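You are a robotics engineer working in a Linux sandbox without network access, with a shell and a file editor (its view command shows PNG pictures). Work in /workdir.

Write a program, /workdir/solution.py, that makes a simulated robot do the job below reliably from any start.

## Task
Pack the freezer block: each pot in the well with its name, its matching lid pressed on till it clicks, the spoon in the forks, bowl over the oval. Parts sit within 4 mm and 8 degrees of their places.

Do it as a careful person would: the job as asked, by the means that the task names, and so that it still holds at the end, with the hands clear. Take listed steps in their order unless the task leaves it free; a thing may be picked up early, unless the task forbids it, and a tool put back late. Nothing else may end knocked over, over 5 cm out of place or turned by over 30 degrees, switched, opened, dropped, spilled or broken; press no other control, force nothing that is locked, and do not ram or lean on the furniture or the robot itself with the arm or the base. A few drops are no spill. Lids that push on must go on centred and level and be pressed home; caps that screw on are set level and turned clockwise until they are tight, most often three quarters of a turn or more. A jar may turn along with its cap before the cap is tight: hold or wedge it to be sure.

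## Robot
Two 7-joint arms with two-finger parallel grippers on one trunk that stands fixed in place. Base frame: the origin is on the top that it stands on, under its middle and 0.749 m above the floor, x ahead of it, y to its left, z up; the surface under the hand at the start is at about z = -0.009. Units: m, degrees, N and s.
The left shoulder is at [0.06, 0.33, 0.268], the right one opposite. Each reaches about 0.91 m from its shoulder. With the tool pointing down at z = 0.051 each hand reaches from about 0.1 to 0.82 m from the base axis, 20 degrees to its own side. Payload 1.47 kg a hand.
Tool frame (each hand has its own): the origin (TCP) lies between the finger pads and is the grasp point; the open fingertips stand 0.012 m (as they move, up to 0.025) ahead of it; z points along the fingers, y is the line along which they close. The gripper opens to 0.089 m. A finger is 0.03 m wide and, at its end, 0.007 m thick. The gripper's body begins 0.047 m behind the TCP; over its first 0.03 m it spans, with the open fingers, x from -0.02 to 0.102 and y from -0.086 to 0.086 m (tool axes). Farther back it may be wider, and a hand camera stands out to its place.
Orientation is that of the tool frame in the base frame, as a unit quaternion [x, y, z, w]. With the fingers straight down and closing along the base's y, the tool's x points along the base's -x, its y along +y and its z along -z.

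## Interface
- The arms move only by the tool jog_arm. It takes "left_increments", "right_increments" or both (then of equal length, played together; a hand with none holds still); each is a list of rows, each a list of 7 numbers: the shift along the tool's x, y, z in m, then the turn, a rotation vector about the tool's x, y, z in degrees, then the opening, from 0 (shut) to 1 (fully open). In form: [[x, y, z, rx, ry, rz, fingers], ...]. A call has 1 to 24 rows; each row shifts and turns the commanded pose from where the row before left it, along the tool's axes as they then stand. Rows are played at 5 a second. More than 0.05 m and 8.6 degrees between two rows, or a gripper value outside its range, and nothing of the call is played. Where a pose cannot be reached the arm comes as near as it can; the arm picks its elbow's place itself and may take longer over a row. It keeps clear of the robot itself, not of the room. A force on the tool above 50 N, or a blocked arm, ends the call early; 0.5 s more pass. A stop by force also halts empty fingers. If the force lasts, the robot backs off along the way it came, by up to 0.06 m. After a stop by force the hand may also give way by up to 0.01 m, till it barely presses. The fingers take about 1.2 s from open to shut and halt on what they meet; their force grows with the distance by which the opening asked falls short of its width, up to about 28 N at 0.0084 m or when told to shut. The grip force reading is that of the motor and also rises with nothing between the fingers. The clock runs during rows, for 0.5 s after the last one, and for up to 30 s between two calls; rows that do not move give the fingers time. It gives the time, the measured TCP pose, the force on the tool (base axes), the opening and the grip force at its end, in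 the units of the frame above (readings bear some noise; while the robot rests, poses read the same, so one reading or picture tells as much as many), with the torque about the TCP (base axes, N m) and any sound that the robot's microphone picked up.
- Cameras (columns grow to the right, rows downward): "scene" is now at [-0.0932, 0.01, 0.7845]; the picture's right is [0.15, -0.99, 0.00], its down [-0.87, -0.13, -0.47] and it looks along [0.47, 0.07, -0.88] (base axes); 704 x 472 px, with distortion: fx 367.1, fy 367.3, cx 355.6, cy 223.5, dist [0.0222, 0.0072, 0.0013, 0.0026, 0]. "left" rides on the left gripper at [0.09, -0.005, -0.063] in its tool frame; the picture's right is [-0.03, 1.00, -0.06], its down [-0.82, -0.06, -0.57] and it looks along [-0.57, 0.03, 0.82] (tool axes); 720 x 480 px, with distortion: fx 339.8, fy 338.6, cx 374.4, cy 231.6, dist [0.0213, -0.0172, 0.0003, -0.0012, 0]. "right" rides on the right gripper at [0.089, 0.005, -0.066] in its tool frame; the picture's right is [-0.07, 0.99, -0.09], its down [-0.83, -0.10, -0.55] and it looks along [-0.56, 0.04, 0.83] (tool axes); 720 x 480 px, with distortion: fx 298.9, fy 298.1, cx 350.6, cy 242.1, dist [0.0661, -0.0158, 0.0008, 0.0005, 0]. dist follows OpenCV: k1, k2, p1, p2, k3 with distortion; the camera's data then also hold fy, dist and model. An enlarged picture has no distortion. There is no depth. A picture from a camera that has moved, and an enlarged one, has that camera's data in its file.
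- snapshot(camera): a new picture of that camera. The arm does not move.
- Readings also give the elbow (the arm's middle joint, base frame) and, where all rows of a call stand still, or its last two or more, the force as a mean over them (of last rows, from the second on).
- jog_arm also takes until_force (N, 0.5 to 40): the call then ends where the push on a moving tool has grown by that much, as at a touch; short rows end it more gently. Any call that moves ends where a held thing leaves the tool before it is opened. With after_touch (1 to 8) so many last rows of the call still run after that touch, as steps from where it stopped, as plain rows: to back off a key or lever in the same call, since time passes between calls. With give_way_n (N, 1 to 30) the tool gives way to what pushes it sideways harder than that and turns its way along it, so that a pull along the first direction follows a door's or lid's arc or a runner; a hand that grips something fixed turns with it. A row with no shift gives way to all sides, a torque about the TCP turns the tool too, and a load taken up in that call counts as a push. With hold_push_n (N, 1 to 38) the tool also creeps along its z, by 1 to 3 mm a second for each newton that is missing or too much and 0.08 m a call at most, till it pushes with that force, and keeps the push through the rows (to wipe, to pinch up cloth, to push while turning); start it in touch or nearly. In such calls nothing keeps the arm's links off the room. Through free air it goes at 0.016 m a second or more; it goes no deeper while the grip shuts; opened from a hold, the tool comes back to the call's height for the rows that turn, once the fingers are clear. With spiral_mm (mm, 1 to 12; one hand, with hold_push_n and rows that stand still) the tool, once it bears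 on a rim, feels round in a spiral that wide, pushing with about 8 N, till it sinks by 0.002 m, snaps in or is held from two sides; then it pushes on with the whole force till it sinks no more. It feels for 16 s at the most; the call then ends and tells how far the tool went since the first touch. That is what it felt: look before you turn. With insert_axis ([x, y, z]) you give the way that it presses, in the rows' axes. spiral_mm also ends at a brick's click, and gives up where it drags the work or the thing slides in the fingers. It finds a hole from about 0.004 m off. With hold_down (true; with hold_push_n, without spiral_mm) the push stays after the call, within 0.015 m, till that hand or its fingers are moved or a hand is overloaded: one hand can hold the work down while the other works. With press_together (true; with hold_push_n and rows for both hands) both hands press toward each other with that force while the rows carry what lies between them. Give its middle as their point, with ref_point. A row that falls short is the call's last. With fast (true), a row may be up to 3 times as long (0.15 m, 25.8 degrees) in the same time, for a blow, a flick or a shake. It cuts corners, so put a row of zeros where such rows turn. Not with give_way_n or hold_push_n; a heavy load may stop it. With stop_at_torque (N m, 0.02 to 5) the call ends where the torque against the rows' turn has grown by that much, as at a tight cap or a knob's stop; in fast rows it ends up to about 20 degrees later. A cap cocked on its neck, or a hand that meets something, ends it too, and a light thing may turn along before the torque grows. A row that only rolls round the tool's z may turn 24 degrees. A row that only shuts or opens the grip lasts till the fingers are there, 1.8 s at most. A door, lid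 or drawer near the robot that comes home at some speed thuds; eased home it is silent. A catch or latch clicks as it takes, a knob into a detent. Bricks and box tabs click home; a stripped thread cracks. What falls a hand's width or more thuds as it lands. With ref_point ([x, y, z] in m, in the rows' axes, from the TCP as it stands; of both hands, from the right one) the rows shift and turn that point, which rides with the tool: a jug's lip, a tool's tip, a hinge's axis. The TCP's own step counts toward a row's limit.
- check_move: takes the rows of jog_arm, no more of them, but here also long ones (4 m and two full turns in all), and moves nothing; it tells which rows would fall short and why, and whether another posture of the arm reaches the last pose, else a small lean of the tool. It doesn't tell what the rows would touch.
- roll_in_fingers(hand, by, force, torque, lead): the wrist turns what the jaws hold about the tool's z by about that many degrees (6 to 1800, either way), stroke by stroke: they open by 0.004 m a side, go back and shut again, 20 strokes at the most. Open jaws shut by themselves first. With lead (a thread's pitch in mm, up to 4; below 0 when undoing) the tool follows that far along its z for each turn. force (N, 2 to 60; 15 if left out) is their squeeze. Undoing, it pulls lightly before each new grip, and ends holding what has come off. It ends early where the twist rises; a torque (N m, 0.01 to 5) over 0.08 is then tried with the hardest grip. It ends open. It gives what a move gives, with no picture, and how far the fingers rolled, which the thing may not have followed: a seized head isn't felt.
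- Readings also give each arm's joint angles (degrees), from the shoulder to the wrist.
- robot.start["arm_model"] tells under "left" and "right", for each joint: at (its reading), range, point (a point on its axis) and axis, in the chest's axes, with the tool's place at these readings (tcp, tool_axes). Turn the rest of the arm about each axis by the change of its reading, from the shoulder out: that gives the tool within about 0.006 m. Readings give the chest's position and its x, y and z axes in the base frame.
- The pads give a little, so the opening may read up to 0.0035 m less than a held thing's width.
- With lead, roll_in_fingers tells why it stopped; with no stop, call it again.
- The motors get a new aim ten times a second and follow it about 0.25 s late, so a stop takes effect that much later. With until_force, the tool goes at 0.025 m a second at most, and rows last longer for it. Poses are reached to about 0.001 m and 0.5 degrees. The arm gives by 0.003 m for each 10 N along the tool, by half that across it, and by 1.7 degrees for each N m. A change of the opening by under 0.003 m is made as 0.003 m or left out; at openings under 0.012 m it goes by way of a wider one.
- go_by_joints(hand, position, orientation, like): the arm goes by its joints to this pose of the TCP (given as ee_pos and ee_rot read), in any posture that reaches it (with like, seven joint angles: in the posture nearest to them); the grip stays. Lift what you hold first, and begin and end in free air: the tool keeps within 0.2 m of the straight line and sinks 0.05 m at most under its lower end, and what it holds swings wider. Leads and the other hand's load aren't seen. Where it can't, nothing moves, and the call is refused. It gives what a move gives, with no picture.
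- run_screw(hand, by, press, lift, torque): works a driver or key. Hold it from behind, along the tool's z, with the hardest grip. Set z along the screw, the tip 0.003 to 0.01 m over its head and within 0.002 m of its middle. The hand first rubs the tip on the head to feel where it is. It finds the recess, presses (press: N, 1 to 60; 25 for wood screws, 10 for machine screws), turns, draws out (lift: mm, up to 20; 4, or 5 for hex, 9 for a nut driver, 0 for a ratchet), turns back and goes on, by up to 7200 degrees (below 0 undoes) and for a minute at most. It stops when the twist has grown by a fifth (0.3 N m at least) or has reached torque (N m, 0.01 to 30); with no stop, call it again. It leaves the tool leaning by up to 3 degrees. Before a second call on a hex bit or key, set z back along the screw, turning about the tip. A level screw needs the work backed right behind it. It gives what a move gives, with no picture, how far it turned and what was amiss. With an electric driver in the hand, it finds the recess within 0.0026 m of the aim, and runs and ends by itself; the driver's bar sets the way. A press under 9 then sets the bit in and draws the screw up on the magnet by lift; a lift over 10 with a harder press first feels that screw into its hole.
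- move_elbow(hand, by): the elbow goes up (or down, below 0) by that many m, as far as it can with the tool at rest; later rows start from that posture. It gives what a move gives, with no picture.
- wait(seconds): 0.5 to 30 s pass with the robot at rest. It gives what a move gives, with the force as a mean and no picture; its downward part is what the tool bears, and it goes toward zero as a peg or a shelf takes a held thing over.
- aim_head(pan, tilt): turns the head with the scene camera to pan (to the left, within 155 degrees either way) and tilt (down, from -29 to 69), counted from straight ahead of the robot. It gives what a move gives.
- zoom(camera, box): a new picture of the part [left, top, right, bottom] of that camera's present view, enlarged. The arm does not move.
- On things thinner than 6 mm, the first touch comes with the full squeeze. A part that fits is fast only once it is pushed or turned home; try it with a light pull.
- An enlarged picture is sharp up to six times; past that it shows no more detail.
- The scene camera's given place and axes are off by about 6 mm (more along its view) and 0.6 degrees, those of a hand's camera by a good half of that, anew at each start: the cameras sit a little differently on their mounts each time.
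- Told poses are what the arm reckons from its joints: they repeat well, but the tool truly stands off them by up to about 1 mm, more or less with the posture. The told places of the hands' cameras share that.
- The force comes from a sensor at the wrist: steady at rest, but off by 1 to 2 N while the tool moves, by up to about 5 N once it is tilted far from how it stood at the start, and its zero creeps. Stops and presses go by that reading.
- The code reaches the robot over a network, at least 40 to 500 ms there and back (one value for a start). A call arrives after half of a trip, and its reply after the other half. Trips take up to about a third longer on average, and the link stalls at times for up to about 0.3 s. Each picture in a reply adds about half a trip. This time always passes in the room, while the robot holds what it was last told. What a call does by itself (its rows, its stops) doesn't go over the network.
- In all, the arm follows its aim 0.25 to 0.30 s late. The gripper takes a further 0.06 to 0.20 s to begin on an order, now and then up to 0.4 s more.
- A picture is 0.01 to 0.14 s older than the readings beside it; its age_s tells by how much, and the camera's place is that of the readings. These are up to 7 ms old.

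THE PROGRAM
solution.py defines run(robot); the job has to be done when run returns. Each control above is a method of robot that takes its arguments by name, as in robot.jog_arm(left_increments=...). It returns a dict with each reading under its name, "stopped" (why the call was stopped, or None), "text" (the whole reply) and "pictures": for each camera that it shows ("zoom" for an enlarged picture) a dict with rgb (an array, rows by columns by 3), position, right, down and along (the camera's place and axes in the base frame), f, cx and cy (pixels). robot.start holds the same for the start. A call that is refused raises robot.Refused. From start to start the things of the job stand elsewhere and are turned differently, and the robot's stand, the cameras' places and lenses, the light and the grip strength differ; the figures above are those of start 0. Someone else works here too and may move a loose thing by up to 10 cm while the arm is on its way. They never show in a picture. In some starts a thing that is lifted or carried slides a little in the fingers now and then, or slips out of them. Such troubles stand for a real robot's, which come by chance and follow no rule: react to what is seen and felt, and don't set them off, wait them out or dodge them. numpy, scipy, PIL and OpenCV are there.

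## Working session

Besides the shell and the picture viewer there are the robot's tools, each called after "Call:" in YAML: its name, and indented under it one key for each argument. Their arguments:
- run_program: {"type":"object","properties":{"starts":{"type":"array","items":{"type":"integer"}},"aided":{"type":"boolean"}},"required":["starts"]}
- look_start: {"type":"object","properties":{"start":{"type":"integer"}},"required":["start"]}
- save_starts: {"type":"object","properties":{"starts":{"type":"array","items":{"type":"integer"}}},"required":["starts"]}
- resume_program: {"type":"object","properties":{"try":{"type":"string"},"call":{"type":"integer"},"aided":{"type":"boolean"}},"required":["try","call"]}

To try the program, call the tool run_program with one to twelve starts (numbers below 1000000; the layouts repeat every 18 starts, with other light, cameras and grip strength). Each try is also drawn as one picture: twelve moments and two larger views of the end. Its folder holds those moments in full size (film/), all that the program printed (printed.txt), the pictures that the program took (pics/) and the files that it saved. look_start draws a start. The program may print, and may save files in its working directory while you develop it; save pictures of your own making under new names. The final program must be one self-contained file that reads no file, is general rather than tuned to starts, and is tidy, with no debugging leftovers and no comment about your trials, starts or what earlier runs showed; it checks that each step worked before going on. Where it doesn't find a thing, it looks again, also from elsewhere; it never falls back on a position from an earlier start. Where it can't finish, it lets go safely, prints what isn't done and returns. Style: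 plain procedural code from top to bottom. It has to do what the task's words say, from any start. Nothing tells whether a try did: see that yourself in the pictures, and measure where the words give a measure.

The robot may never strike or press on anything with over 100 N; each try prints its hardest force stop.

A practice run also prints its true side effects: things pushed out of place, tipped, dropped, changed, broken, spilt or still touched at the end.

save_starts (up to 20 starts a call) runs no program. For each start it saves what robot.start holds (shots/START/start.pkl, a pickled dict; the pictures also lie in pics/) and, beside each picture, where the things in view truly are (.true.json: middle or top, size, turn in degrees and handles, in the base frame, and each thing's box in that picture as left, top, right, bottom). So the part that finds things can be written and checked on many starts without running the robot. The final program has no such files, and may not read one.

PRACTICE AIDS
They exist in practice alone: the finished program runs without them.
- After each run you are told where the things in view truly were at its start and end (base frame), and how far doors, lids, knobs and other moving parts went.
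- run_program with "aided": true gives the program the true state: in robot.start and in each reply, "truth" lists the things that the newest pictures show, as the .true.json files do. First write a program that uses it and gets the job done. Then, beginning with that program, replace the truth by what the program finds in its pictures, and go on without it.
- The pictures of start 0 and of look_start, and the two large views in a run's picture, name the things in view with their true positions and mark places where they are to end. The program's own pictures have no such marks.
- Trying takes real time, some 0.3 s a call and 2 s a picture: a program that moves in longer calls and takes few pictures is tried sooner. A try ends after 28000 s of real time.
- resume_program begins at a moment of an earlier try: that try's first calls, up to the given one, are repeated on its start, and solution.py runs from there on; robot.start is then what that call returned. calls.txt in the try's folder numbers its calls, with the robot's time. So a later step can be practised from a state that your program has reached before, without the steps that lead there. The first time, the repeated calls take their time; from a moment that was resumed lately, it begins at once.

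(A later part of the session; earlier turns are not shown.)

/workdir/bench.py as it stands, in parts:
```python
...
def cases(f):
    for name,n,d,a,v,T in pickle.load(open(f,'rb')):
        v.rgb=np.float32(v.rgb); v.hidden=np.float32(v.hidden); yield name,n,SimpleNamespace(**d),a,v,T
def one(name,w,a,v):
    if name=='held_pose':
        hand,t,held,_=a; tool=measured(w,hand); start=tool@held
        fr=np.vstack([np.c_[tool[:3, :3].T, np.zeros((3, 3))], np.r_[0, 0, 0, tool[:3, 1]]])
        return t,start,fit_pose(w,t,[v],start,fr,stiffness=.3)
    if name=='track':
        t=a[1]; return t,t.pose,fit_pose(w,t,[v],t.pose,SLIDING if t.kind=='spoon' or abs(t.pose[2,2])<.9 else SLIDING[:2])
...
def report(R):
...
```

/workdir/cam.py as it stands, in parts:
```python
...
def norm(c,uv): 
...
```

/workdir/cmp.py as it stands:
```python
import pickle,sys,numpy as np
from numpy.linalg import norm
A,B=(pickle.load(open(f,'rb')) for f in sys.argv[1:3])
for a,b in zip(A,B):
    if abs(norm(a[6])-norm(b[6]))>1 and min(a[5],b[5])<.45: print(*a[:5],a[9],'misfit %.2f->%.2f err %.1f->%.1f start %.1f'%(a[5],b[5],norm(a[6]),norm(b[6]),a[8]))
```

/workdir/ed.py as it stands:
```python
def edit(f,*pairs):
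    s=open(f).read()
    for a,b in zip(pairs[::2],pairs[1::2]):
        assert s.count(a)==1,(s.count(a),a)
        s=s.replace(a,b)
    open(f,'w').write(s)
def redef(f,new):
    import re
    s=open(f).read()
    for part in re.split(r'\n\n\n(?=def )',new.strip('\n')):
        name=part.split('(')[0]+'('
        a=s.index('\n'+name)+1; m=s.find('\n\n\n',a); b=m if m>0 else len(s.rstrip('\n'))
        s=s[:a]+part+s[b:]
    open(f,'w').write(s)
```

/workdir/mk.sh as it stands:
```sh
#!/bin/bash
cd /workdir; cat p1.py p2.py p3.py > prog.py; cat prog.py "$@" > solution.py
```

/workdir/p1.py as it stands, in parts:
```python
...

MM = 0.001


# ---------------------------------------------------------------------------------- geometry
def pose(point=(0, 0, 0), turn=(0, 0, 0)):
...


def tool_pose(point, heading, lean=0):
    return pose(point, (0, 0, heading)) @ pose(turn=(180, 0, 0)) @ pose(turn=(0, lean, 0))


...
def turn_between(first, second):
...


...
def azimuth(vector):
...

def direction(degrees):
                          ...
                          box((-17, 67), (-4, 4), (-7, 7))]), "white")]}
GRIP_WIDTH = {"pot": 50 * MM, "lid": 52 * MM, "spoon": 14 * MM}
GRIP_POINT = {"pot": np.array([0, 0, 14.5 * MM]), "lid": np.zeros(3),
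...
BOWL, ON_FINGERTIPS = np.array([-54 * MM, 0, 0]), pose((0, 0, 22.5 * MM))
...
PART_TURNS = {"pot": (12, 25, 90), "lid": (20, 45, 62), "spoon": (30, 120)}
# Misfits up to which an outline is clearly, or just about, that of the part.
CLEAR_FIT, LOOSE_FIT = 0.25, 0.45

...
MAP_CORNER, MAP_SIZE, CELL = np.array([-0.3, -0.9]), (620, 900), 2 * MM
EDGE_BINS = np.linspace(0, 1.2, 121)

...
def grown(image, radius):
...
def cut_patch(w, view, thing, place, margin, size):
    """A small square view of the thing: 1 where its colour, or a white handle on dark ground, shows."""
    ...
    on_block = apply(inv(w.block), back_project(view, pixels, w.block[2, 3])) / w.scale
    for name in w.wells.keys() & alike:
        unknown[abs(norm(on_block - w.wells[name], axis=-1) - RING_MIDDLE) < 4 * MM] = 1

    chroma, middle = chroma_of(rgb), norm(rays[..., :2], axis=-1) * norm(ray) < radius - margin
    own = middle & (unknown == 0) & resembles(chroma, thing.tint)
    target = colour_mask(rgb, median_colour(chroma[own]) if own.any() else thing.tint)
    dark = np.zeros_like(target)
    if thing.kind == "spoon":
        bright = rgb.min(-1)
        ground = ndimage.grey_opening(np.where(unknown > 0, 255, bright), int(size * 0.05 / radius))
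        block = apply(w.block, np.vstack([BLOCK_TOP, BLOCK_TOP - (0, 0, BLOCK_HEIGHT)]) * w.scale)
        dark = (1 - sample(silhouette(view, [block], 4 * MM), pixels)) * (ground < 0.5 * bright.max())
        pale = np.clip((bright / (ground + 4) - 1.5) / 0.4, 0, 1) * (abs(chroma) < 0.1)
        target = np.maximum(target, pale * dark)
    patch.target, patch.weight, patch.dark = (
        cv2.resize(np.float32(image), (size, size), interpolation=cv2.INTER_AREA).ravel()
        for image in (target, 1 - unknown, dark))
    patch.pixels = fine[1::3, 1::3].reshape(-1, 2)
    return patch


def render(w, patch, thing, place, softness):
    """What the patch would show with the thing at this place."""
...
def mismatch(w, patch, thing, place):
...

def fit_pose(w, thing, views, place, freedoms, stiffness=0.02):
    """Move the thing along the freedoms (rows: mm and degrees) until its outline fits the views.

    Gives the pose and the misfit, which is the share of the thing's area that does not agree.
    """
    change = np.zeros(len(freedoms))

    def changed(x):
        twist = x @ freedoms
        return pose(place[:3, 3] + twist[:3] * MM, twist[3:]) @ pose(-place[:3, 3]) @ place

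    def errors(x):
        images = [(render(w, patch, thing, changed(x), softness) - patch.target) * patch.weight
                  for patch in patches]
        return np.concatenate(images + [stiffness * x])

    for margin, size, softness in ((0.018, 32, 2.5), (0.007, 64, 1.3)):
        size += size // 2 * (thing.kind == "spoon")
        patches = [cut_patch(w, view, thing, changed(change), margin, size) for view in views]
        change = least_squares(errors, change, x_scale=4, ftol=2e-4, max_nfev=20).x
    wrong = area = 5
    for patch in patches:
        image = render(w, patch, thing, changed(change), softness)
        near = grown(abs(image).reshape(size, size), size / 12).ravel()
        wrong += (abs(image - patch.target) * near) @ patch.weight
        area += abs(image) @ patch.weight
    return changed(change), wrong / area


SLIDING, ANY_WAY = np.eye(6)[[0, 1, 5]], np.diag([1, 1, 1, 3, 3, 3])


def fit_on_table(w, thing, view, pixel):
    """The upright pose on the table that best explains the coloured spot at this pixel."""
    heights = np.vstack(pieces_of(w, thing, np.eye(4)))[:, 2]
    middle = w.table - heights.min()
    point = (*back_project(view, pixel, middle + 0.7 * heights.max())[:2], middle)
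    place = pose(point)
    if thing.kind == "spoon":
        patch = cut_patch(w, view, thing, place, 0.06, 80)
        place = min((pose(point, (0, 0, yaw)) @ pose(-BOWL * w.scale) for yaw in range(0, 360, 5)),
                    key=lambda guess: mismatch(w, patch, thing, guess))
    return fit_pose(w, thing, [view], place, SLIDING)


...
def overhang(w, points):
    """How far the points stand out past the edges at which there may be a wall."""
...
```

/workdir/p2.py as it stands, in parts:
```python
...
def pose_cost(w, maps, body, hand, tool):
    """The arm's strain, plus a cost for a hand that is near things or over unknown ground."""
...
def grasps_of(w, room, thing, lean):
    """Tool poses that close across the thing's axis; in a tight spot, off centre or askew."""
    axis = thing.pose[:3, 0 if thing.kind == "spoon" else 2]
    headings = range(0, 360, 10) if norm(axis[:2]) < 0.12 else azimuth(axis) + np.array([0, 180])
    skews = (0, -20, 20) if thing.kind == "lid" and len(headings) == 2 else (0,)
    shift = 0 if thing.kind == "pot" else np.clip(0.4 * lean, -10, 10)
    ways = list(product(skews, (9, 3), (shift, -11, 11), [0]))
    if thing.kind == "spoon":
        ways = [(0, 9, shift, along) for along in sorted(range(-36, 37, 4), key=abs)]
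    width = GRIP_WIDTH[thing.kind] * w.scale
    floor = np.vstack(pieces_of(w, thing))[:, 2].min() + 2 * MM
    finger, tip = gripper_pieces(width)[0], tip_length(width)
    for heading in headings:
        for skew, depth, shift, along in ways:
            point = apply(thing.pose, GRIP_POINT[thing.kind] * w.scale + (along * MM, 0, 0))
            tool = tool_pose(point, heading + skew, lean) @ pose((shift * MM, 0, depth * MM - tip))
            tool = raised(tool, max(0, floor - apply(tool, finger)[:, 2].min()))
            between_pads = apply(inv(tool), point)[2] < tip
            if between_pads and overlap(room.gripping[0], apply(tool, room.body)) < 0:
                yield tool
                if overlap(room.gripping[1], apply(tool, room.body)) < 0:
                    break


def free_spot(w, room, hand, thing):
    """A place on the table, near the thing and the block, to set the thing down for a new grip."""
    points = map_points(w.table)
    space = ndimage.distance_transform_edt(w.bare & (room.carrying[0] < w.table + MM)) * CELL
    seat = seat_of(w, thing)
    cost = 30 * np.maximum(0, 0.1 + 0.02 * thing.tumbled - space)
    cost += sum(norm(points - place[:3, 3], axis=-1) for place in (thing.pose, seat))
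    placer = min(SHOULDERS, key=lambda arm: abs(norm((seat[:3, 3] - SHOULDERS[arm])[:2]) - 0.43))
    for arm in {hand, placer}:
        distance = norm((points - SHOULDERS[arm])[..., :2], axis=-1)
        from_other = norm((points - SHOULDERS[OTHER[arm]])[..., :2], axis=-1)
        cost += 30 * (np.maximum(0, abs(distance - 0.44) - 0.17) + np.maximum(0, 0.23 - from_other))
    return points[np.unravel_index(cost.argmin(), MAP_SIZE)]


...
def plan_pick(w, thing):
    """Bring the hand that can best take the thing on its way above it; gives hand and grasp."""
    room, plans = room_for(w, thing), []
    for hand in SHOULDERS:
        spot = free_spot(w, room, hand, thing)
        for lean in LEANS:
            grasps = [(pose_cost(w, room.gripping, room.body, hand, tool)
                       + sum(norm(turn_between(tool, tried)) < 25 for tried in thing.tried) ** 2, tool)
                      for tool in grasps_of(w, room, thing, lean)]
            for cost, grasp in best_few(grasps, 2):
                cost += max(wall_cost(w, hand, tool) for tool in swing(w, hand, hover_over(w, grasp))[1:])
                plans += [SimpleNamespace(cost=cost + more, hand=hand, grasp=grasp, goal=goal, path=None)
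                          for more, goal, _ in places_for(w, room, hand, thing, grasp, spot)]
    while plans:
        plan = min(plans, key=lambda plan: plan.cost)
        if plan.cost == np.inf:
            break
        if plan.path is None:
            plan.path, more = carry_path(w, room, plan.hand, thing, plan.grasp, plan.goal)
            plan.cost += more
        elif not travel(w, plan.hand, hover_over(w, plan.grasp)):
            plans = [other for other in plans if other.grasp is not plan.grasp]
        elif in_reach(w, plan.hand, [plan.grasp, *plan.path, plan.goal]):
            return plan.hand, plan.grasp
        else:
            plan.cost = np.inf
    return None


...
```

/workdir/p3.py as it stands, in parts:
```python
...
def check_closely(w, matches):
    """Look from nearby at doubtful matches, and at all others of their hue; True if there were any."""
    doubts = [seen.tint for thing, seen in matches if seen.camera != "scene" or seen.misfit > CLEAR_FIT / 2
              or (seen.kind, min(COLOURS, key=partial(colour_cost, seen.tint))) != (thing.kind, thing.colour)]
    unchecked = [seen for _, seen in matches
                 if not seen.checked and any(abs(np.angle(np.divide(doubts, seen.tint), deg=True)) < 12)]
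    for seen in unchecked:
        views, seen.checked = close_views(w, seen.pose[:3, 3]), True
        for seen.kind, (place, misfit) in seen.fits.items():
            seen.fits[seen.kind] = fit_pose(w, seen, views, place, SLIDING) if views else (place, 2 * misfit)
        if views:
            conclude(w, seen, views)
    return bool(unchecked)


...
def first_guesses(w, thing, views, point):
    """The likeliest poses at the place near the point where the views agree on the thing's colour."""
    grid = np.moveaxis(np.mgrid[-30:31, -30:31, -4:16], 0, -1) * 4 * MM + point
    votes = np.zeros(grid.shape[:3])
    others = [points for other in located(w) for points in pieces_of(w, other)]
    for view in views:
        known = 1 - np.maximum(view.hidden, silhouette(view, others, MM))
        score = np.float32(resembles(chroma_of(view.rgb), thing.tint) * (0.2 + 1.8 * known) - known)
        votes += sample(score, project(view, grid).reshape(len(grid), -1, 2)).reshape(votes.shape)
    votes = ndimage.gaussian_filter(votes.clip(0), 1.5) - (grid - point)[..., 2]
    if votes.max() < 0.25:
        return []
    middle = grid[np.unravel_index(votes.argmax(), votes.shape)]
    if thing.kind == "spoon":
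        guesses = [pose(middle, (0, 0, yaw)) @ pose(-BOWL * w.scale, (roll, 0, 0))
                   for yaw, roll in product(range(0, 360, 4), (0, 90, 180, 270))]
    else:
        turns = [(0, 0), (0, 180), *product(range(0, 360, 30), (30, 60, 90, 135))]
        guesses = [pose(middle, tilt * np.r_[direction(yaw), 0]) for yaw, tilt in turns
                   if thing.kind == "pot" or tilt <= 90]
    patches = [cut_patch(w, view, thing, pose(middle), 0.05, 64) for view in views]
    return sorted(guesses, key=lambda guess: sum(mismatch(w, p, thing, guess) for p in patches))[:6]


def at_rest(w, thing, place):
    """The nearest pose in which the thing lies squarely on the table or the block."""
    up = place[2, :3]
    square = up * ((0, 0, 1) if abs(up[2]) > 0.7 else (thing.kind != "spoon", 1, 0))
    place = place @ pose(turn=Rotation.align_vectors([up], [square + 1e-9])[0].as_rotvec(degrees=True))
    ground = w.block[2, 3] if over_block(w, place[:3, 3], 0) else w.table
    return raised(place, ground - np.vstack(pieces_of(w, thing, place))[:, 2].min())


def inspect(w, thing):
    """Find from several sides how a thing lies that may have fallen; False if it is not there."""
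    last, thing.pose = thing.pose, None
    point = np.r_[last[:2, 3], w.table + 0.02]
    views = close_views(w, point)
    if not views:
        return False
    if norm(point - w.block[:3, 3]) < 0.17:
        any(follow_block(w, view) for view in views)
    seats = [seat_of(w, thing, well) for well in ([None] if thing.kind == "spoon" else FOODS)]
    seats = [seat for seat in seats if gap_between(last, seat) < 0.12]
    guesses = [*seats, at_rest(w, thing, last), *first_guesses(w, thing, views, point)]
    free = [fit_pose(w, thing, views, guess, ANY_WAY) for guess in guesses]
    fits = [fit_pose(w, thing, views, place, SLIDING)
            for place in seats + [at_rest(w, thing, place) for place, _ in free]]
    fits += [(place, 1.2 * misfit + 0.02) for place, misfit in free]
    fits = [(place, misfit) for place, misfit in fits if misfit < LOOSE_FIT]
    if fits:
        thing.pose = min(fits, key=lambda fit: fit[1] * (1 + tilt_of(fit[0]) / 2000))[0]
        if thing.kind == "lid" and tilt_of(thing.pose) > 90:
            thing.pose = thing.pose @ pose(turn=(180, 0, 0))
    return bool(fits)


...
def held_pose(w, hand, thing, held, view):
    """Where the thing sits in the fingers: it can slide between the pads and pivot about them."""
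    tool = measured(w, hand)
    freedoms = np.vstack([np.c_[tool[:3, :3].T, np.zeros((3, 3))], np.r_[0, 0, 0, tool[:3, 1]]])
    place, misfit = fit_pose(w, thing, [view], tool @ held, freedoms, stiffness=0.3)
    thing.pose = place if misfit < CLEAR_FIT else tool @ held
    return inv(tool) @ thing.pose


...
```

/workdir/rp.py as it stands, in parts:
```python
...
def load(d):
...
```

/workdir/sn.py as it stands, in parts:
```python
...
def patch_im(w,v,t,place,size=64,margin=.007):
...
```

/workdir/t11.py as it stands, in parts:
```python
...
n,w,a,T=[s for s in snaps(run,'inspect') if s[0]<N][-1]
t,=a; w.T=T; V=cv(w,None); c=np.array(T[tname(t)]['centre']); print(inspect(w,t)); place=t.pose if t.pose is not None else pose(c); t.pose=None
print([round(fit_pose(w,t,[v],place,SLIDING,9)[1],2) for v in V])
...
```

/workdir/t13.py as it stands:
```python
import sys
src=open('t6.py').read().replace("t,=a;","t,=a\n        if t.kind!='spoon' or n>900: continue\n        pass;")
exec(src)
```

View /workdir/o.png

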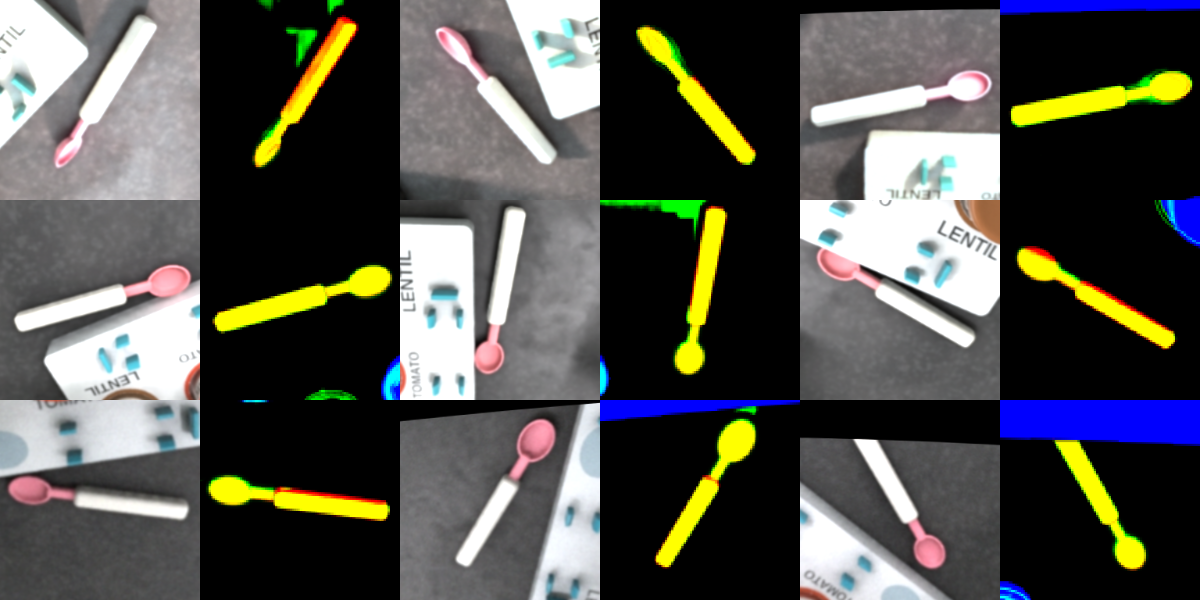

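```bash
cd /workdir && export OMP_NUM_THREADS=1 OPENBLAS_NUM_THREADS=1 && cat > e1.py <<'EOF'
from ed import *
edit('p3.py','''    square = up * ((0, 0, 1) if abs(up[2]) > 0.7 else (thing.kind != "spoon", 1, 0))
''','''    if thing.kind == "spoon":
        square = np.r_[0, direction(45 * round(azimuth(up[1:]) / 45))]
    else:
        square = up * ((0, 0, 1) if abs(up[2]) > 0.7 else (1, 1, 0))
''','''    if thing.kind == "spoon":
        guesses = [pose(middle, (0, 0, yaw)) @ pose(-BOWL * w.scale, (roll, 0, 0))
                   for yaw, roll in product(range(0, 360, 4), (0, 90, 180, 270))]
    else:
        turns = [(0, 0), (0, 180), *product(range(0, 360, 30), (30, 60, 90, 135))]
        guesses = [pose(middle, tilt * np.r_[direction(yaw), 0]) for yaw, tilt in turns
                   if thing.kind == "pot" or tilt <= 90]
    patches = [cut_patch(w, view, thing, pose(middle), 0.05, 64) for view in views]
    return sorted(guesses, key=lambda guess: sum(mismatch(w, p, thing, guess) for p in patches))[:6]
''','''    patches = [cut_patch(w, view, thing, pose(middle), 0.05, 64) for view in views]
    if thing.kind == "spoon":
        place = spoon_from_bowl(w, patches, thing, middle)
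        return [place @ pose(turn=(roll, 0, 0)) for roll in range(0, 360, 45)]
    turns = [(0, 0), (0, 180), *product(range(0, 360, 30), (30, 60, 90, 135))]
    guesses = [pose(middle, tilt * np.r_[direction(yaw), 0]) for yaw, tilt in turns
               if thing.kind == "pot" or tilt <= 90]
    return sorted(guesses, key=partial(mismatch, w, patches, thing))[:6]
''')
redef('p1.py','''def mismatch(w, patches, thing, place):
    return sum((render(w, patch, thing, place, 2) - patch.target) ** 2 @ patch.weight
               for patch in patches)
''')
edit('p1.py','''def fit_pose(''','''def spoon_from_bowl(w, patches, spoon, bowl):
    """The level pose with the bowl at this point in which the handle fits best."""
    places = (pose(bowl, (0, 0, yaw)) @ pose(-BOWL * w.scale) for yaw in range(0, 360, 4))
    return min(places, key=partial(mismatch, w, patches, spoon))


def fit_pose(''','''        patch = cut_patch(w, view, thing, place, 0.06, 80)
        place = min((pose(point, (0, 0, yaw)) @ pose(-BOWL * w.scale) for yaw in range(0, 360, 5)),
                    key=lambda guess: mismatch(w, patch, thing, guess))
''','''        place = spoon_from_bowl(w, [cut_patch(w, view, thing, place, 0.06, 80)], thing, point)
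''','''        near = grown(abs(image).reshape(size, size), size / 12).ravel()''','''        near = grown(image.reshape(size, size), size / 12).ravel()''','area += abs(image) @','area += image @')
EOF
python3 e1.py && ./mk.sh dev.py && python3 t13.py 028_start36 028_start38 028_start41 028_start44 028_start45 028_start47; time python3 bench.py b3.pkl; python3 cmp.py b2.pkl b3.pkl; python3 -c "
import bench,pickle; bench.report(pickle.load(open('b2.pkl','rb')))" | grep spoon
```

```text
028_start36 800 spoon True (array([-1.11,  0.38,  0.44]), 45, False) 49 5
028_start36 820 spoon True (array([-1.03,  0.57,  0.44]), 45, False) 49 5
028_start36 835 spoon False False 49 0
028_start36 849 spoon False False 49 1
028_start36 865 spoon False False 49 7
028_start38 833 spoon True (array([0.09, 0.15, 0.56]), 0, False) 0 5
028_start41 811 spoon True (array([-1.05,  0.27,  0.15]), 0, False) 0 5
028_start44 832 spoon True (array([0.45, 0.9 , 2.19]), 24, False) 0 5
028_start45 859 spoon True (array([ 0.48,  1.09, -1.19]), 1, False) 0 5
028_start45 873 spoon True (array([ 0.5 ,  0.85, -1.04]), 2, False) 0 5
028_start47 829 spoon True (array([-0.93,  0.57,  2.73]), 5, False) 0 6
held_pose pot 130 misfit [0.04 0.09 0.2  0.31] err [ 1.34  2.55  6.74 11.21] tilt [ 0.66  2.03 13.23]
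held_pose lid 107 misfit [0.02 0.04 0.06 0.09] err [1.15 1.8  2.2  2.56] tilt [ 0.57  1.47 12.73]
held_pose spoon 66 misfit [0.28 0.7  0.74 1.79] err [ 7.18 15.46 16.1  16.39] tilt [ 1.96  4.07 59.93]
track pot 242 misfit [0.05 0.1  0.5  0.51] err [1.13 2.78 4.26 5.81] tilt [ 0.    7.42 10.85]
track lid 210 misfit [0.03 0.08 0.12 0.21] err [0.91 1.7  2.21 2.8 ] tilt [0.   0.   3.15]
track spoon 134 misfit [0.08 0.16 0.18 0.26] err [1.39 4.1  4.52 4.72] tilt [ 0.    0.   12.56]
looks_seated pot 113 misfit [0.06 0.09 0.9  1.55] err [0.9  1.59 2.82 8.09] tilt [0. 0. 0.]
looks_seated lid 173 misfit [0.1  0.13 0.15 0.26] err [1.22 2.43 2.87 3.17] tilt [0. 0. 0.]
looks_seated spoon 33 misfit [0.08 0.11 0.57 0.59] err [ 0.93  1.92  8.96 21.05] tilt [0. 0. 0.]
016_start0 958 track spoon pink left misfit 0.09->0.09 err 1.8->3.2 start 0.8
018_start4 401 held_pose spoon pink right misfit 0.19->0.18 err 7.8->6.4 start 3.3
018_start4 431 held_pose spoon pink right misfit 0.21->0.20 err 6.7->5.6 start 3.2
018_start4 446 held_pose spoon pink right misfit 0.23->0.25 err 7.3->6.0 start 3.1
018_start4 461 held_pose spoon pink right misfit 0.19->0.16 err 7.8->6.4 start 3.6
018_start4 476 held_pose spoon pink right misfit 0.23->0.23 err 8.0->6.8 start 2.8
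018_start4 491 held_pose spoon pink right misfit 0.22->0.22 err 7.6->6.2 start 3.3
018_start4 349 track spoon pink right misfit 0.17->0.16 err 2.0->3.1 start 0.4
018_start4 566 track spoon pink left misfit 0.26->0.24 err 1.5->2.7 start 0.6
018_start4 581 track spoon pink left misfit 0.17->0.15 err 2.1->3.7 start 1.0
018_start4 596 track spoon pink left misfit 0.17->0.15 err 2.1->3.5 start 0.8
018_start4 611 track spoon pink left misfit 0.18->0.16 err 2.7->4.0 start 0.6
018_start4 626 track spoon pink left misfit 0.18->0.16 err 2.7->4.0 start 0.8
018_start4 641 track spoon pink left misfit 0.18->0.16 err 2.6->4.0 start 0.9
018_start4 656 track spoon pink left misfit 0.17->0.15 err 2.7->4.2 start 0.8
018_start4 671 track spoon pink left misfit 0.18->0.17 err 1.9->3.5 start 0.9
018_start4 686 track spoon pink left misfit 0.20->0.18 err 2.5->4.1 start 1.2
018_start4 701 track spoon pink left misfit 0.18->0.17 err 2.8->4.2 start 1.1
018_start4 716 track spoon pink left misfit 0.17->0.16 err 2.6->4.3 start 1.3
018_start4 731 track spoon pink left misfit 0.19->0.17 err 2.5->4.0 start 0.8
018_start4 746 track spoon pink left misfit 0.19->0.17 err 2.2->3.7 start 0.7
018_start4 781 track spoon pink left misfit 0.19->0.17 err 2.5->4.0 start 1.0
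018_start4 796 track spoon pink left misfit 0.17->0.16 err 2.1->3.6 start 0.6
018_start4 811 track spoon pink left misfit 0.17->0.15 err 2.1->3.5 start 0.9
018_start4 826 track spoon pink left misfit 0.17->0.15 err 1.9->3.4 start 0.5
018_start4 841 track spoon pink left misfit 0.17->0.15 err 2.7->4.1 start 1.2
018_start4 856 track spoon pink left misfit 0.17->0.15 err 2.0->3.4 start 0.6
018_start4 871 track spoon pink left misfit 0.18->0.16 err 2.4->3.8 start 0.5
018_start4 886 track spoon pink left misfit 0.18->0.16 err 1.4->3.5 start 0.5
018_start4 901 track spoon pink left misfit 0.18->0.16 err 2.4->3.5 start 0.7
018_start4 916 track spoon pink left misfit 0.19->0.17 err 2.3->3.6 start 0.7
018_start4 931 track spoon pink left misfit 0.17->0.16 err 3.0->4.5 start 1.2
018_start4 946 track spoon pink left misfit 0.17->0.15 err 2.0->3.3 start 0.7
018_start4 961 track spoon pink left misfit 0.17->0.15 err 2.7->4.2 start 1.1
018_start4 976 track spoon pink left misfit 0.17->0.16 err 2.9->4.3 start 1.3
held_pose spoon 66 misfit [0.29 0.71 0.74 1.86] err [ 8.21 16.86 17.38 17.82] tilt [ 1.94  4.78 59.94]
track spoon 134 misfit [0.08 0.18 0.19 0.27] err [1.06 2.84 3.85 3.98] tilt [ 0.    0.   12.56]
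looks_seated spoon 33 misfit [0.08 0.11 0.57 0.59] err [ 0.93  1.92  8.96 21.05] tilt [0. 0. 0.]
real	0m33.011s
user	0m58.258s
sys	0m4.743s
```

```bash
cd /workdir && export OMP_NUM_THREADS=1 OPENBLAS_NUM_THREADS=1 && python3 -c "
import pickle,numpy as np
np.set_printoptions(precision=1,suppress=True)
for r in pickle.load(open('b3.pkl','rb')):
    if r[3]=='spoon' and r[2]=='held_pose' and (r[0]!='018_start4' or r[1]<440): print(*r[:2],round(r[5],2),r[6],round(r[7],1),round(r[8],1))
"; cat > t15.py <<'EOF'
from bench import *
ims=[]
for f,ns in (('018_start4',(401,581,349,574)),):
    for name,n,w,a,v,T in cases(f'bench/{f}.pkl'):
        if n in ns or (name=='held_pose' and 560<n<590):
            t,start,(p,m)=one(name,w,a,v); print(n,name,m,(p[:3,3]-T['centre'])*1e3); ims.append(patch_im(w,v,t,p,96))
ims=(ims+[ims[0]*0])[:len(ims)+len(ims)%2]
cv2.imwrite('o.png',np.vstack([np.hstack(ims[i:i+2]) for i in range(0,len(ims),2)]))
EOF
python3 t15.py
```

```text
016_start0 969 0.14 [ 0.2  0.5 -0.1] -0.6 2.4
018_start0 367 0.13 [ 0.5  3.  -0.2] 1.2 3.6
018_start11 337 0.13 [-0.  -0.1  3.7] 1.7 1.6
018_start4 356 0.18 [ 0.6  2.7 -1.2] 1.4 2.6
018_start4 371 0.19 [-0.2  2.2 -1. ] 1.2 1.7
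018_start4 386 0.24 [ 0.2  6.1 -2.1] 0.4 3.6
018_start4 401 0.18 [ 0.3  6.2 -1.4] 0.1 3.3
018_start4 416 0.2 [-0.1  6.2 -1.7] 0.1 3.0
018_start4 431 0.2 [-0.1  5.4 -1.5] 0.2 3.2
018_start5 337 0.04 [-0.8  0.8  2.3] 0.2 1.0
018_start9 315 0.51 [-5.1 13.  -5.1] 2.8 0.8
020_start1 388 1.79 [ 4.3 -6.8 13.3] 59.7 0.9
020_start1 457 0.31 [ 0.4 -0.3  0.2] 59.8 0.8
020_start1 479 0.07 [-0.6 -0.8  1.2] 0.8 1.4
020_start3 542 0.59 [-11.1   6.7  -0.5] 59.9 2.1
020_start3 587 0.12 [0.8 0.7 0.3] -1.0 2.6
021_start10 351 0.03 [0.2 0.6 1.8] 0.6 1.0
021_start2 333 0.05 [ 1.  -1.3  0.5] 0.4 1.7
021_start4 488 0.2 [-0.   1.3 -1.3] 0.9 2.0
021_start4 503 0.05 [-0.9  0.8 -0.1] 0.1 0.5
021_start4 518 0.06 [-0.9  1.1 -1. ] 0.1 1.3
021_start4 533 0.06 [-0.4  0.5 -0.6] 0.2 0.5
021_start4 548 0.06 [-0.6  1.  -0.5] 0.3 0.7
021_start4 563 0.07 [-0.6  0.9 -0.6] 0.2 0.8
021_start4 578 0.07 [-0.5  0.6 -1. ] 0.0 0.8
021_start4 593 0.07 [-0.5  0.9 -0.2] 0.3 0.7
021_start4 608 0.05 [-1.  -0.2 -0.9] 0.2 1.7
021_start6 332 0.08 [-0.4 -0.3  0.8] 0.4 1.3
021_start7 650 0.05 [ 0.5 -0.3  2.4] 0.6 0.6
021_start8 356 0.04 [0.4 0.7 1.2] 0.7 1.2
401 held_pose 0.18317334746147895 [ 0.33  6.2  -1.4 ]
573 held_pose 0.6680758482143901 [-2.83 11.62 -7.52]
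588 held_pose 0.6950047885853249 [-3.36 13.06 -8.98]
349 track 0.1587495777846178 [-2.75  1.47 -0.41]
581 track 0.14900041193309374 [-0.7   3.64 -0.41]
```

View /workdir/o.png

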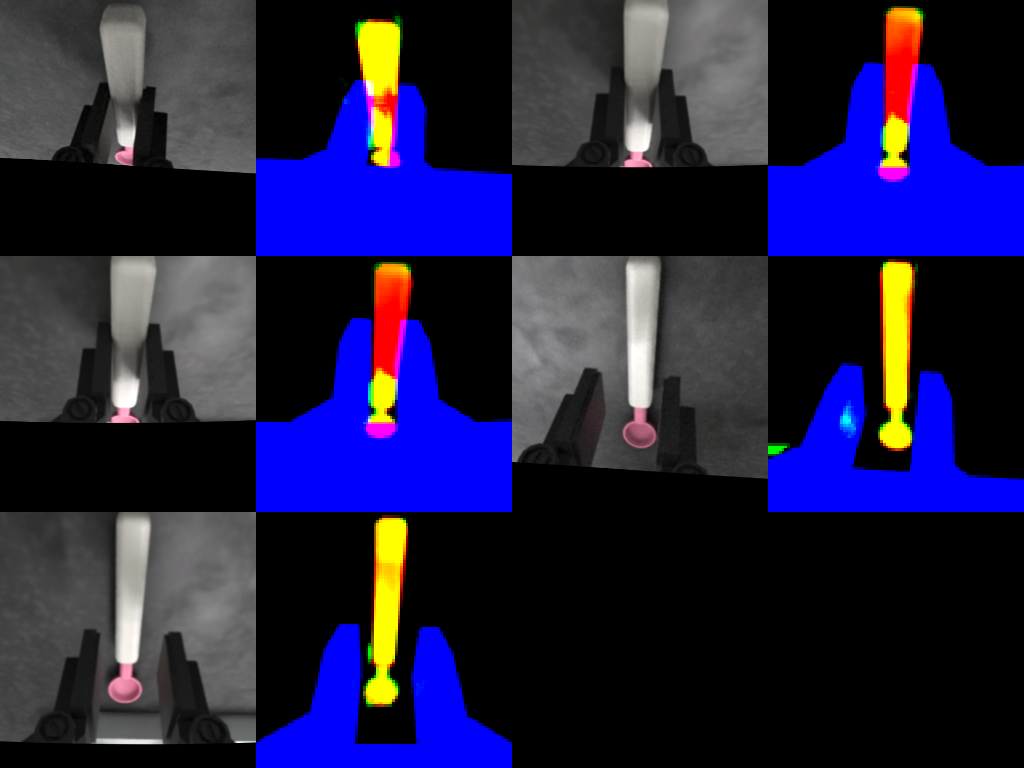

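```bash
cd /workdir && python3 -c "
import pickle,numpy as np
from numpy.linalg import norm
np.set_printoptions(precision=1,suppress=True)
R=pickle.load(open('b3.pkl','rb'))
for lo,hi in ((0,.05),(.05,.08),(.08,.12),(.12,.16),(.16,.25),(.25,.45)):
  for k in ('pot','lid','spoon'):
    S=[r for r in R if r[2]=='held_pose' and r[3]==k and lo<=r[5]<hi]
    if S: print(lo,hi,k,len(S),'fit',np.percentile([norm(r[6]) for r in S],[50,90,100]),'prior',np.percentile([r[8] for r in S],[50,90,100]))
"; grep -h "held.*spoon" runs/023*/log.txt runs/028*/log.txt | cut -c1-220 | sed 's/held.*change/ch/' | head -40
```

```text
0 0.05 pot 90 fit [1.2 2.  3.6] prior [ 1.1  3.6 16.5]
0 0.05 lid 101 fit [1.2 1.8 2.2] prior [0.9 1.8 7.6]
0 0.05 spoon 6 fit [1.8 2.5 2.6] prior [1.1 1.7 1.7]
0.05 0.08 pot 24 fit [1.6 2.9 8.6] prior [1.6 4.4 6.5]
0.05 0.08 lid 4 fit [1.7 2.5 2.6] prior [1.3 1.4 1.5]
0.05 0.08 spoon 8 fit [1.3 1.6 1.7] prior [0.8 1.3 1.4]
0.08 0.12 pot 9 fit [1.9 2.6 2.7] prior [1.8 2.6 4.9]
0.08 0.12 lid 2 fit [0.9 1.2 1.3] prior [0.9 1.3 1.4]
0.08 0.12 spoon 1 fit [0.9 0.9 0.9] prior [1.3 1.3 1.3]
0.12 0.16 pot 2 fit [2.  2.7 2.8] prior [2.6 3.9 4.3]
0.12 0.16 spoon 5 fit [3.  5.3 6.4] prior [2.6 3.6 3.6]
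0.16 0.25 pot 4 fit [ 2.7  8.8 11.2] prior [4.5 8.  9.1]
0.16 0.25 spoon 13 fit [6.  6.8 7.5] prior [3.1 3.5 3.7]
0.25 0.45 pot 2 fit [6.1 6.5 6.5] prior [6.1 6.4 6.5]
0.25 0.45 spoon 1 fit [0.5 0.5 0.5] prior [0.8 0.8 0.8]
363 582s   ch [1.3, 0.4, -0.1] 0.5 spoon [272.2, 55.0, 54.8] tilt 0.5 err [0.2, -1.0, -0.2] truetilt 0 yawerr 0.4 0.06
423 621s   ch [0.8, 0.4, 0.2] 0.7 spoon [237.1, 90.9, 51.8] tilt 0.8 err [0.1, -0.1, -0.2] truetilt 0 yawerr -0.2 0.15
409 768s   ch [0.0, 0.0, 0.0] 0.0 spoon [315.8, -415.6, 13.2] tilt 0.1 err [-1.2, 4.4, 0.2] truetilt 0 yawerr 0.2 0.39
425 797s   ch [0.6, 0.0, -2.2] 0.1 spoon [128.3, 15.7, 78.6] tilt 8.2 err [-0.7, 0.7, 2.6] truetilt 8 yawerr 0.1 0.08
347 610s   ch [0.4, 0.4, -1.6] 1.2 spoon [311.9, -129.4, 52.1] tilt 1.4 err [-0.1, -0.4, 2.1] truetilt 0 yawerr -0.1 0.04
389 563s   ch [0.3, -0.0, -1.7] 0.1 spoon [168.2, -15.7, 69.1] tilt 0.2 err [0.2, -0.7, 2.1] truetilt 0 yawerr 0.3 0.05
479 729s   ch [0.5, -0.2, -0.2] 0.3 spoon [309.3, -56.6, 55.3] tilt 4.0 err [0.3, 0.4, 1.3] truetilt 4 yawerr -0.1 0.03
373 615s   ch [0.5, -0.7, -0.8] 1.0 spoon [306.7, -74.7, 51.3] tilt 0.7 err [-0.3, 0.3, 0.3] truetilt 0 yawerr -0.2 0.03
464 876s   ch [0.1, 0.3, 0.2] 0.5 spoon [272.5, 208.9, 55.4] tilt 0.4 err [2.5, -1.1, 0.4] truetilt 0 yawerr -0.4 0.15
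391 691s   ch [0.1, 1.0, -0.3] 1.2 spoon [277.0, -81.0, 57.4] tilt 1.2 err [0.0, -1.0, 0.4] truetilt 0 yawerr 0.2 0.03
411 651s   ch [0.9, -0.5, -1.2] 0.5 spoon [295.2, 3.7, 53.2] tilt 0.5 err [0.2, 0.7, 1.2] truetilt 0 yawerr 0.6 0.03
854 1632s   ch [-0.0, 0.0, -0.0] 0.0 spoon [302.2, -202.4, 24.3] tilt 0.1 err [0.2, 0.6, 0.3] truetilt 0 yawerr -0.4 1.39
869 1656s   ch [0.3, 1.5, 0.8] 0.2 spoon [218.9, 7.3, 53.1] tilt 0.5 err [-1.1, 0.3, 0.1] truetilt 0 yawerr -0.5 0.12
831 1461s   ch [0.1, 1.0, 1.5] 1.9 spoon [131.9, -63.6, 73.3] tilt 1.9 err [-0.1, -0.6, 1.3] truetilt 3 yawerr 0.6 0.04
851 1422s   ch [0.6, -0.3, -1.4] 0.5 spoon [250.8, 252.2, 52.8] tilt 0.6 err [-0.2, 0.2, 0.8] truetilt 0 yawerr -0.6 0.04
895 1335s   ch [0.0, 0.0, 0.0] 0.0 spoon [151.6, -118.1, 16.5] tilt 0.1 err [-1.4, -2.1, -1.5] truetilt 2 yawerr -0.4 0.3
913 1359s   ch [1.5, 0.2, 3.4] 3.6 spoon [264.7, -228.7, 52.6] tilt 3.7 err [-0.3, -0.7, -0.4] truetilt 4 yawerr 0.4 0.08
809 1415s   ch [0.8, 0.3, 0.4] 0.2 spoon [172.0, -48.4, 18.8] tilt 0.3 err [-0.0, 0.6, -0.2] truetilt 0 yawerr 0.1 0.16
849 1489s   ch [0.2, 0.7, 0.4] 0.2 spoon [436.8, 80.3, 54.2] tilt 0.2 err [-0.2, 0.3, 0.2] truetilt 0 yawerr -0.2 0.13
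```

```bash
cd /workdir && export OMP_NUM_THREADS=1 OPENBLAS_NUM_THREADS=1 && cat > e1.py <<'EOF'
from ed import *
edit('p1.py','''# Misfits up to which an outline is clearly, or just about, that of the part.
CLEAR_FIT, LOOSE_FIT = 0.25, 0.45''','''# Misfits up to which an outline is exactly, clearly or just about that of the part.
EXACT_FIT, CLEAR_FIT, LOOSE_FIT = 0.13, 0.25, 0.45''',
'''SLIDING, ANY_WAY = np.eye(6)[[0, 1, 5]], np.diag([1, 1, 1, 3, 3, 3])
''','''def tumbling(thing, place):
    """The freedoms to shift any way and to turn about all but the thing's own axis."""
    axes = np.delete(place[:3, :3].T, OWN_AXIS[thing.kind], 0)
    return np.vstack([np.eye(6)[:3], np.c_[0 * axes, 3 * axes]])
''','''GRIP_WIDTH = {''','''OWN_AXIS = {"pot": 2, "lid": 2, "spoon": 0}
GRIP_WIDTH = {''','''EDGE_BINS = ''','''SLIDING = np.eye(6)[[0, 1, 5]]
EDGE_BINS = ''')
edit('p2.py','''thing.pose[:3, 0 if thing.kind == "spoon" else 2]''','''thing.pose[:3, OWN_AXIS[thing.kind]]''',
'''            grasps = [(pose_cost(w, room.gripping, room.body, hand, tool)
                       + sum(norm(turn_between(tool, tried)) < 25 for tried in thing.tried) ** 2, tool)
                      for tool in grasps_of(w, room, thing, lean)]
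''','''            grasps = [(grasp_cost(w, room, hand, thing, tool), tool)
                      for tool in grasps_of(w, room, thing, lean)]
''','''def free_spot(''','''def grasp_cost(w, room, hand, thing, tool):
    """The pose's cost, raised if the grasp was tried before or hides a spoon's bowl from the camera."""
    repeats = sum(norm(turn_between(tool, tried)) < 25 for tried in thing.tried)
    bowl_hidden = thing.kind == "spoon" and thing.pose[:, 0] @ tool[:, 0] > 0
    return pose_cost(w, room.gripping, room.body, hand, tool) + repeats ** 2 + 3 * bowl_hidden


def free_spot(''')
edit('p3.py','guess, ANY_WAY)','guess, tumbling(thing, guess))','CLEAR_FIT / 2','EXACT_FIT','place if misfit < CLEAR_FIT else','place if misfit < EXACT_FIT else')
EOF
python3 e1.py && ./mk.sh dev.py && (python3 t6.py 028_start36 028_start38 028_start41 > oa.txt & python3 t6.py 028_start44 028_start45 028_start47 > ob.txt; wait); cat oa.txt ob.txt | python3 -c "
import sys,re
n=0
for l in sys.stdin:
    m=re.search(r'array\(\[(.*)\]\), (\d+), \w+\) (\d+)',l); n+=1
    if not m: print(l[:40].strip(),end='; '); continue
    e=max(abs(float(x)) for x in m[1].split(',')); a,b=int(m[2]),int(m[3])
    if 'lid' in l: b=min(b,180-b)
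    if e>2.5 or abs(a-b)>6: print('\n',l.strip())
print(n)"
```

```text
028_start36 835 spoon False False 49 0; 028_start36 849 spoon False False 49 1; 028_start36 865 spoon False False 49 7; 028_start36 1026 spoon False False 49 1; 028_start36 1040 spoon False False 49 1; 
 028_start36 1056 spoon True (array([169.92, 837.13,   9.84]), 90, False) 49 7
028_start36 1094 spoon False False 49 0; 028_start36 1108 spoon False False 49 1; 028_start36 1125 spoon False False 49 1; 
 028_start38 710 pumpkin lid True (array([ 4.79,  1.9 , -7.46]), 0, False) 163 3

 028_start44 225 beetroot pot True (array([-3.14,  1.48, -2.  ]), 117, False) 59 5
028_start45 472 tomato lid False False 0; 028_start45 490 tomato lid False False 0; 028_start45 507 tomato lid False False 0; 028_start45 524 tomato lid False False 0; 028_start45 935 tomato lid False False 0; 028_start45 952 tomato lid False False 0; 028_start45 965 tomato lid False False 0; 028_start45 978 tomato lid False False 0; 028_start45 993 tomato lid False False 0; 028_start45 1010 tomato lid False False; 028_start45 1027 tomato lid False False; 028_start45 1043 tomato lid False False; 
 028_start47 155 tomato pot True (array([-0.42,  0.16,  2.52]), 0, False) 0 3

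 028_start47 317 lentil pot True (array([-0.18,  0.93,  0.97]), 180, False) 0 3
143
```

```bash
cd /workdir && export OMP_NUM_THREADS=1 OPENBLAS_NUM_THREADS=1 && cat > e1.py <<'EOF'
from ed import *
edit('p3.py','''    turns = [(0, 0), (0, 180), *product(range(0, 360, 30), (30, 60, 90, 135))]
    guesses = [pose(middle, tilt * np.r_[direction(yaw), 0]) for yaw, tilt in turns
               if thing.kind == "pot" or tilt <= 90]
    return sorted(guesses, key=partial(mismatch, w, patches, thing))[:6]
''','''    turns = [(0, 0), *product(range(0, 360, 30), (30, 60, 90))]
    guesses = [pose(middle, tilt * np.r_[direction(yaw), 0]) for yaw, tilt in turns]
    guesses = sorted(guesses, key=partial(mismatch, w, patches, thing))[:5]
    return guesses + [guess @ TURNED_OVER for guess in guesses]
''','thing.pose @ pose(turn=(180, 0, 0))','thing.pose @ TURNED_OVER')
edit('p1.py','''pose(point, (0, 0, heading)) @ pose(turn=(180, 0, 0)) @''','''pose(point, (0, 0, heading)) @ TURNED_OVER @''','''MM = 0.001
''','''MM = 0.001
TURNED_OVER = np.diag([1.0, -1, -1, 1])
''')
EOF
python3 e1.py && ./mk.sh dev.py; i=0; for a in "028_start44 226" "028_start47 318" "028_start36 1057" "028_start38 711"; do i=$((i+1)); sed 's/print(inspect(w,t));/print(inspect(w,t),t.pose is not None and tilt_of(t.pose));/' t11.py > t11b.py; python3 t11b.py $a; cp o.png o$i.png; done; python3 -c "
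import cv2,numpy as np
I=[cv2.imread(f'o{i}.png') for i in (1,2,3,4)]
cv2.imwrite('o.png',np.vstack([np.pad(i,((0,0),(0,1152-i.shape[1]),(0,0))) for i in I]))"
```

```text
True 59.959737147749784
[np.float64(0.05), np.float64(0.11), np.float64(0.06)]
True 0.0
[np.float64(0.05), np.float64(0.08), np.float64(0.08)]
True 89.76300596565822
[np.float64(1.0), np.float64(0.5), np.float64(0.23)]
True 0.0
[np.float64(0.1), np.float64(0.06), np.float64(0.04)]
```

View /workdir/o.png

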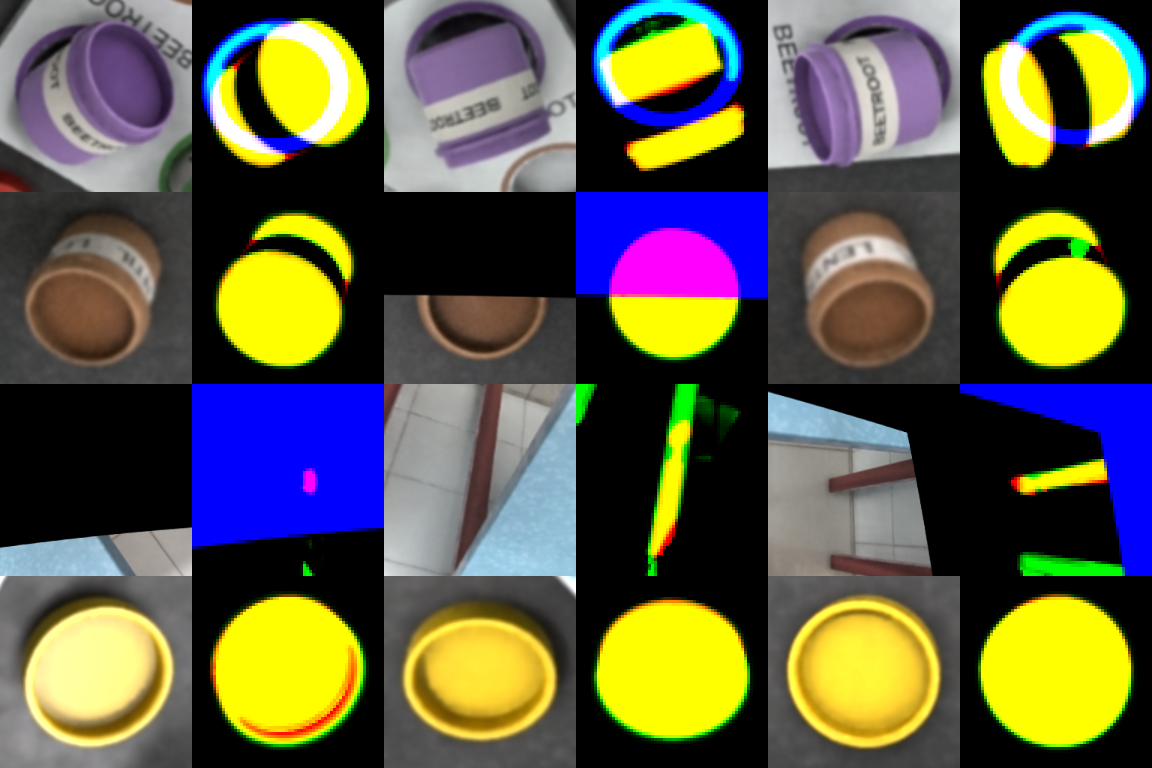

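```bash
cd /workdir && export OMP_NUM_THREADS=1 OPENBLAS_NUM_THREADS=1 && cat > e1.py <<'EOF'
from ed import *
edit('p3.py','''    fits = [(place, misfit) for place, misfit in fits if misfit < LOOSE_FIT]
''','''    fits = [(place, misfit) for place, misfit in fits
            if misfit < LOOSE_FIT and overhang(w, place[:3, 3]) < 0]
''')
EOF
python3 e1.py && ./mk.sh dev.py; python3 t11b.py 028_start36 1057; cat story.py
```

```text
True 89.76300596565822
[np.float64(1.0), np.float64(0.5), np.float64(0.23)]
import re,sys
for run in sys.argv[1:]:
    print('==',run); out=[]
    for l in open(f'runs/{run}/log.txt'):
        n=l.split()[0]
        if 'SPOILT' in l: out.append(f'DROP{l.split()[-1]}@{n}')
        elif 'PLAN' in l: out.append('NOPLAN' if 'None' in l else 'P'+re.search(r"\('(.)",l)[1]+str(round(float(l.split(',')[-2]))))
        elif 'INSPECT' in l:
            m=re.search(r'tilt ([\d.]+).* err (\[.*\]) truetilt (\d+)',l)
            out.append(f'i@{n}:%d/%s'%(float(m[1]),m[3])+('E' if max(map(abs,eval(m[2])))>3 else '') if m else f'iFAIL@{n}')
        elif 'HANDOVER' in l or 'DRAG' in l: out.append('_'.join(l.split()[2:6])+'@'+n)
        elif ' touch 0 ' in l: out.append('t'+l.split()[-1])
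        elif ' pick False' in l: out.append('pickF')
        elif ' insert False' in l: out.append('insF')
        elif ' press False' in l: out.append('pressF')
        elif 'MOVED' in l: out.append('MOVED')
        elif 'left the tool' in l: out.append('SLIP')
        elif 'SWING' in l or 'REFUSED' in l or 'blocked' in l or 'DRIFT' in l: out.append(l.split()[2]+'@'+n)
        elif 'PACKED' in l or 'FAILED' in l:
            if len(out)>1 or 'FAILED' in l: print(*l.split()[2:5],'|',' '.join(out)[:420])
            out=[]
```

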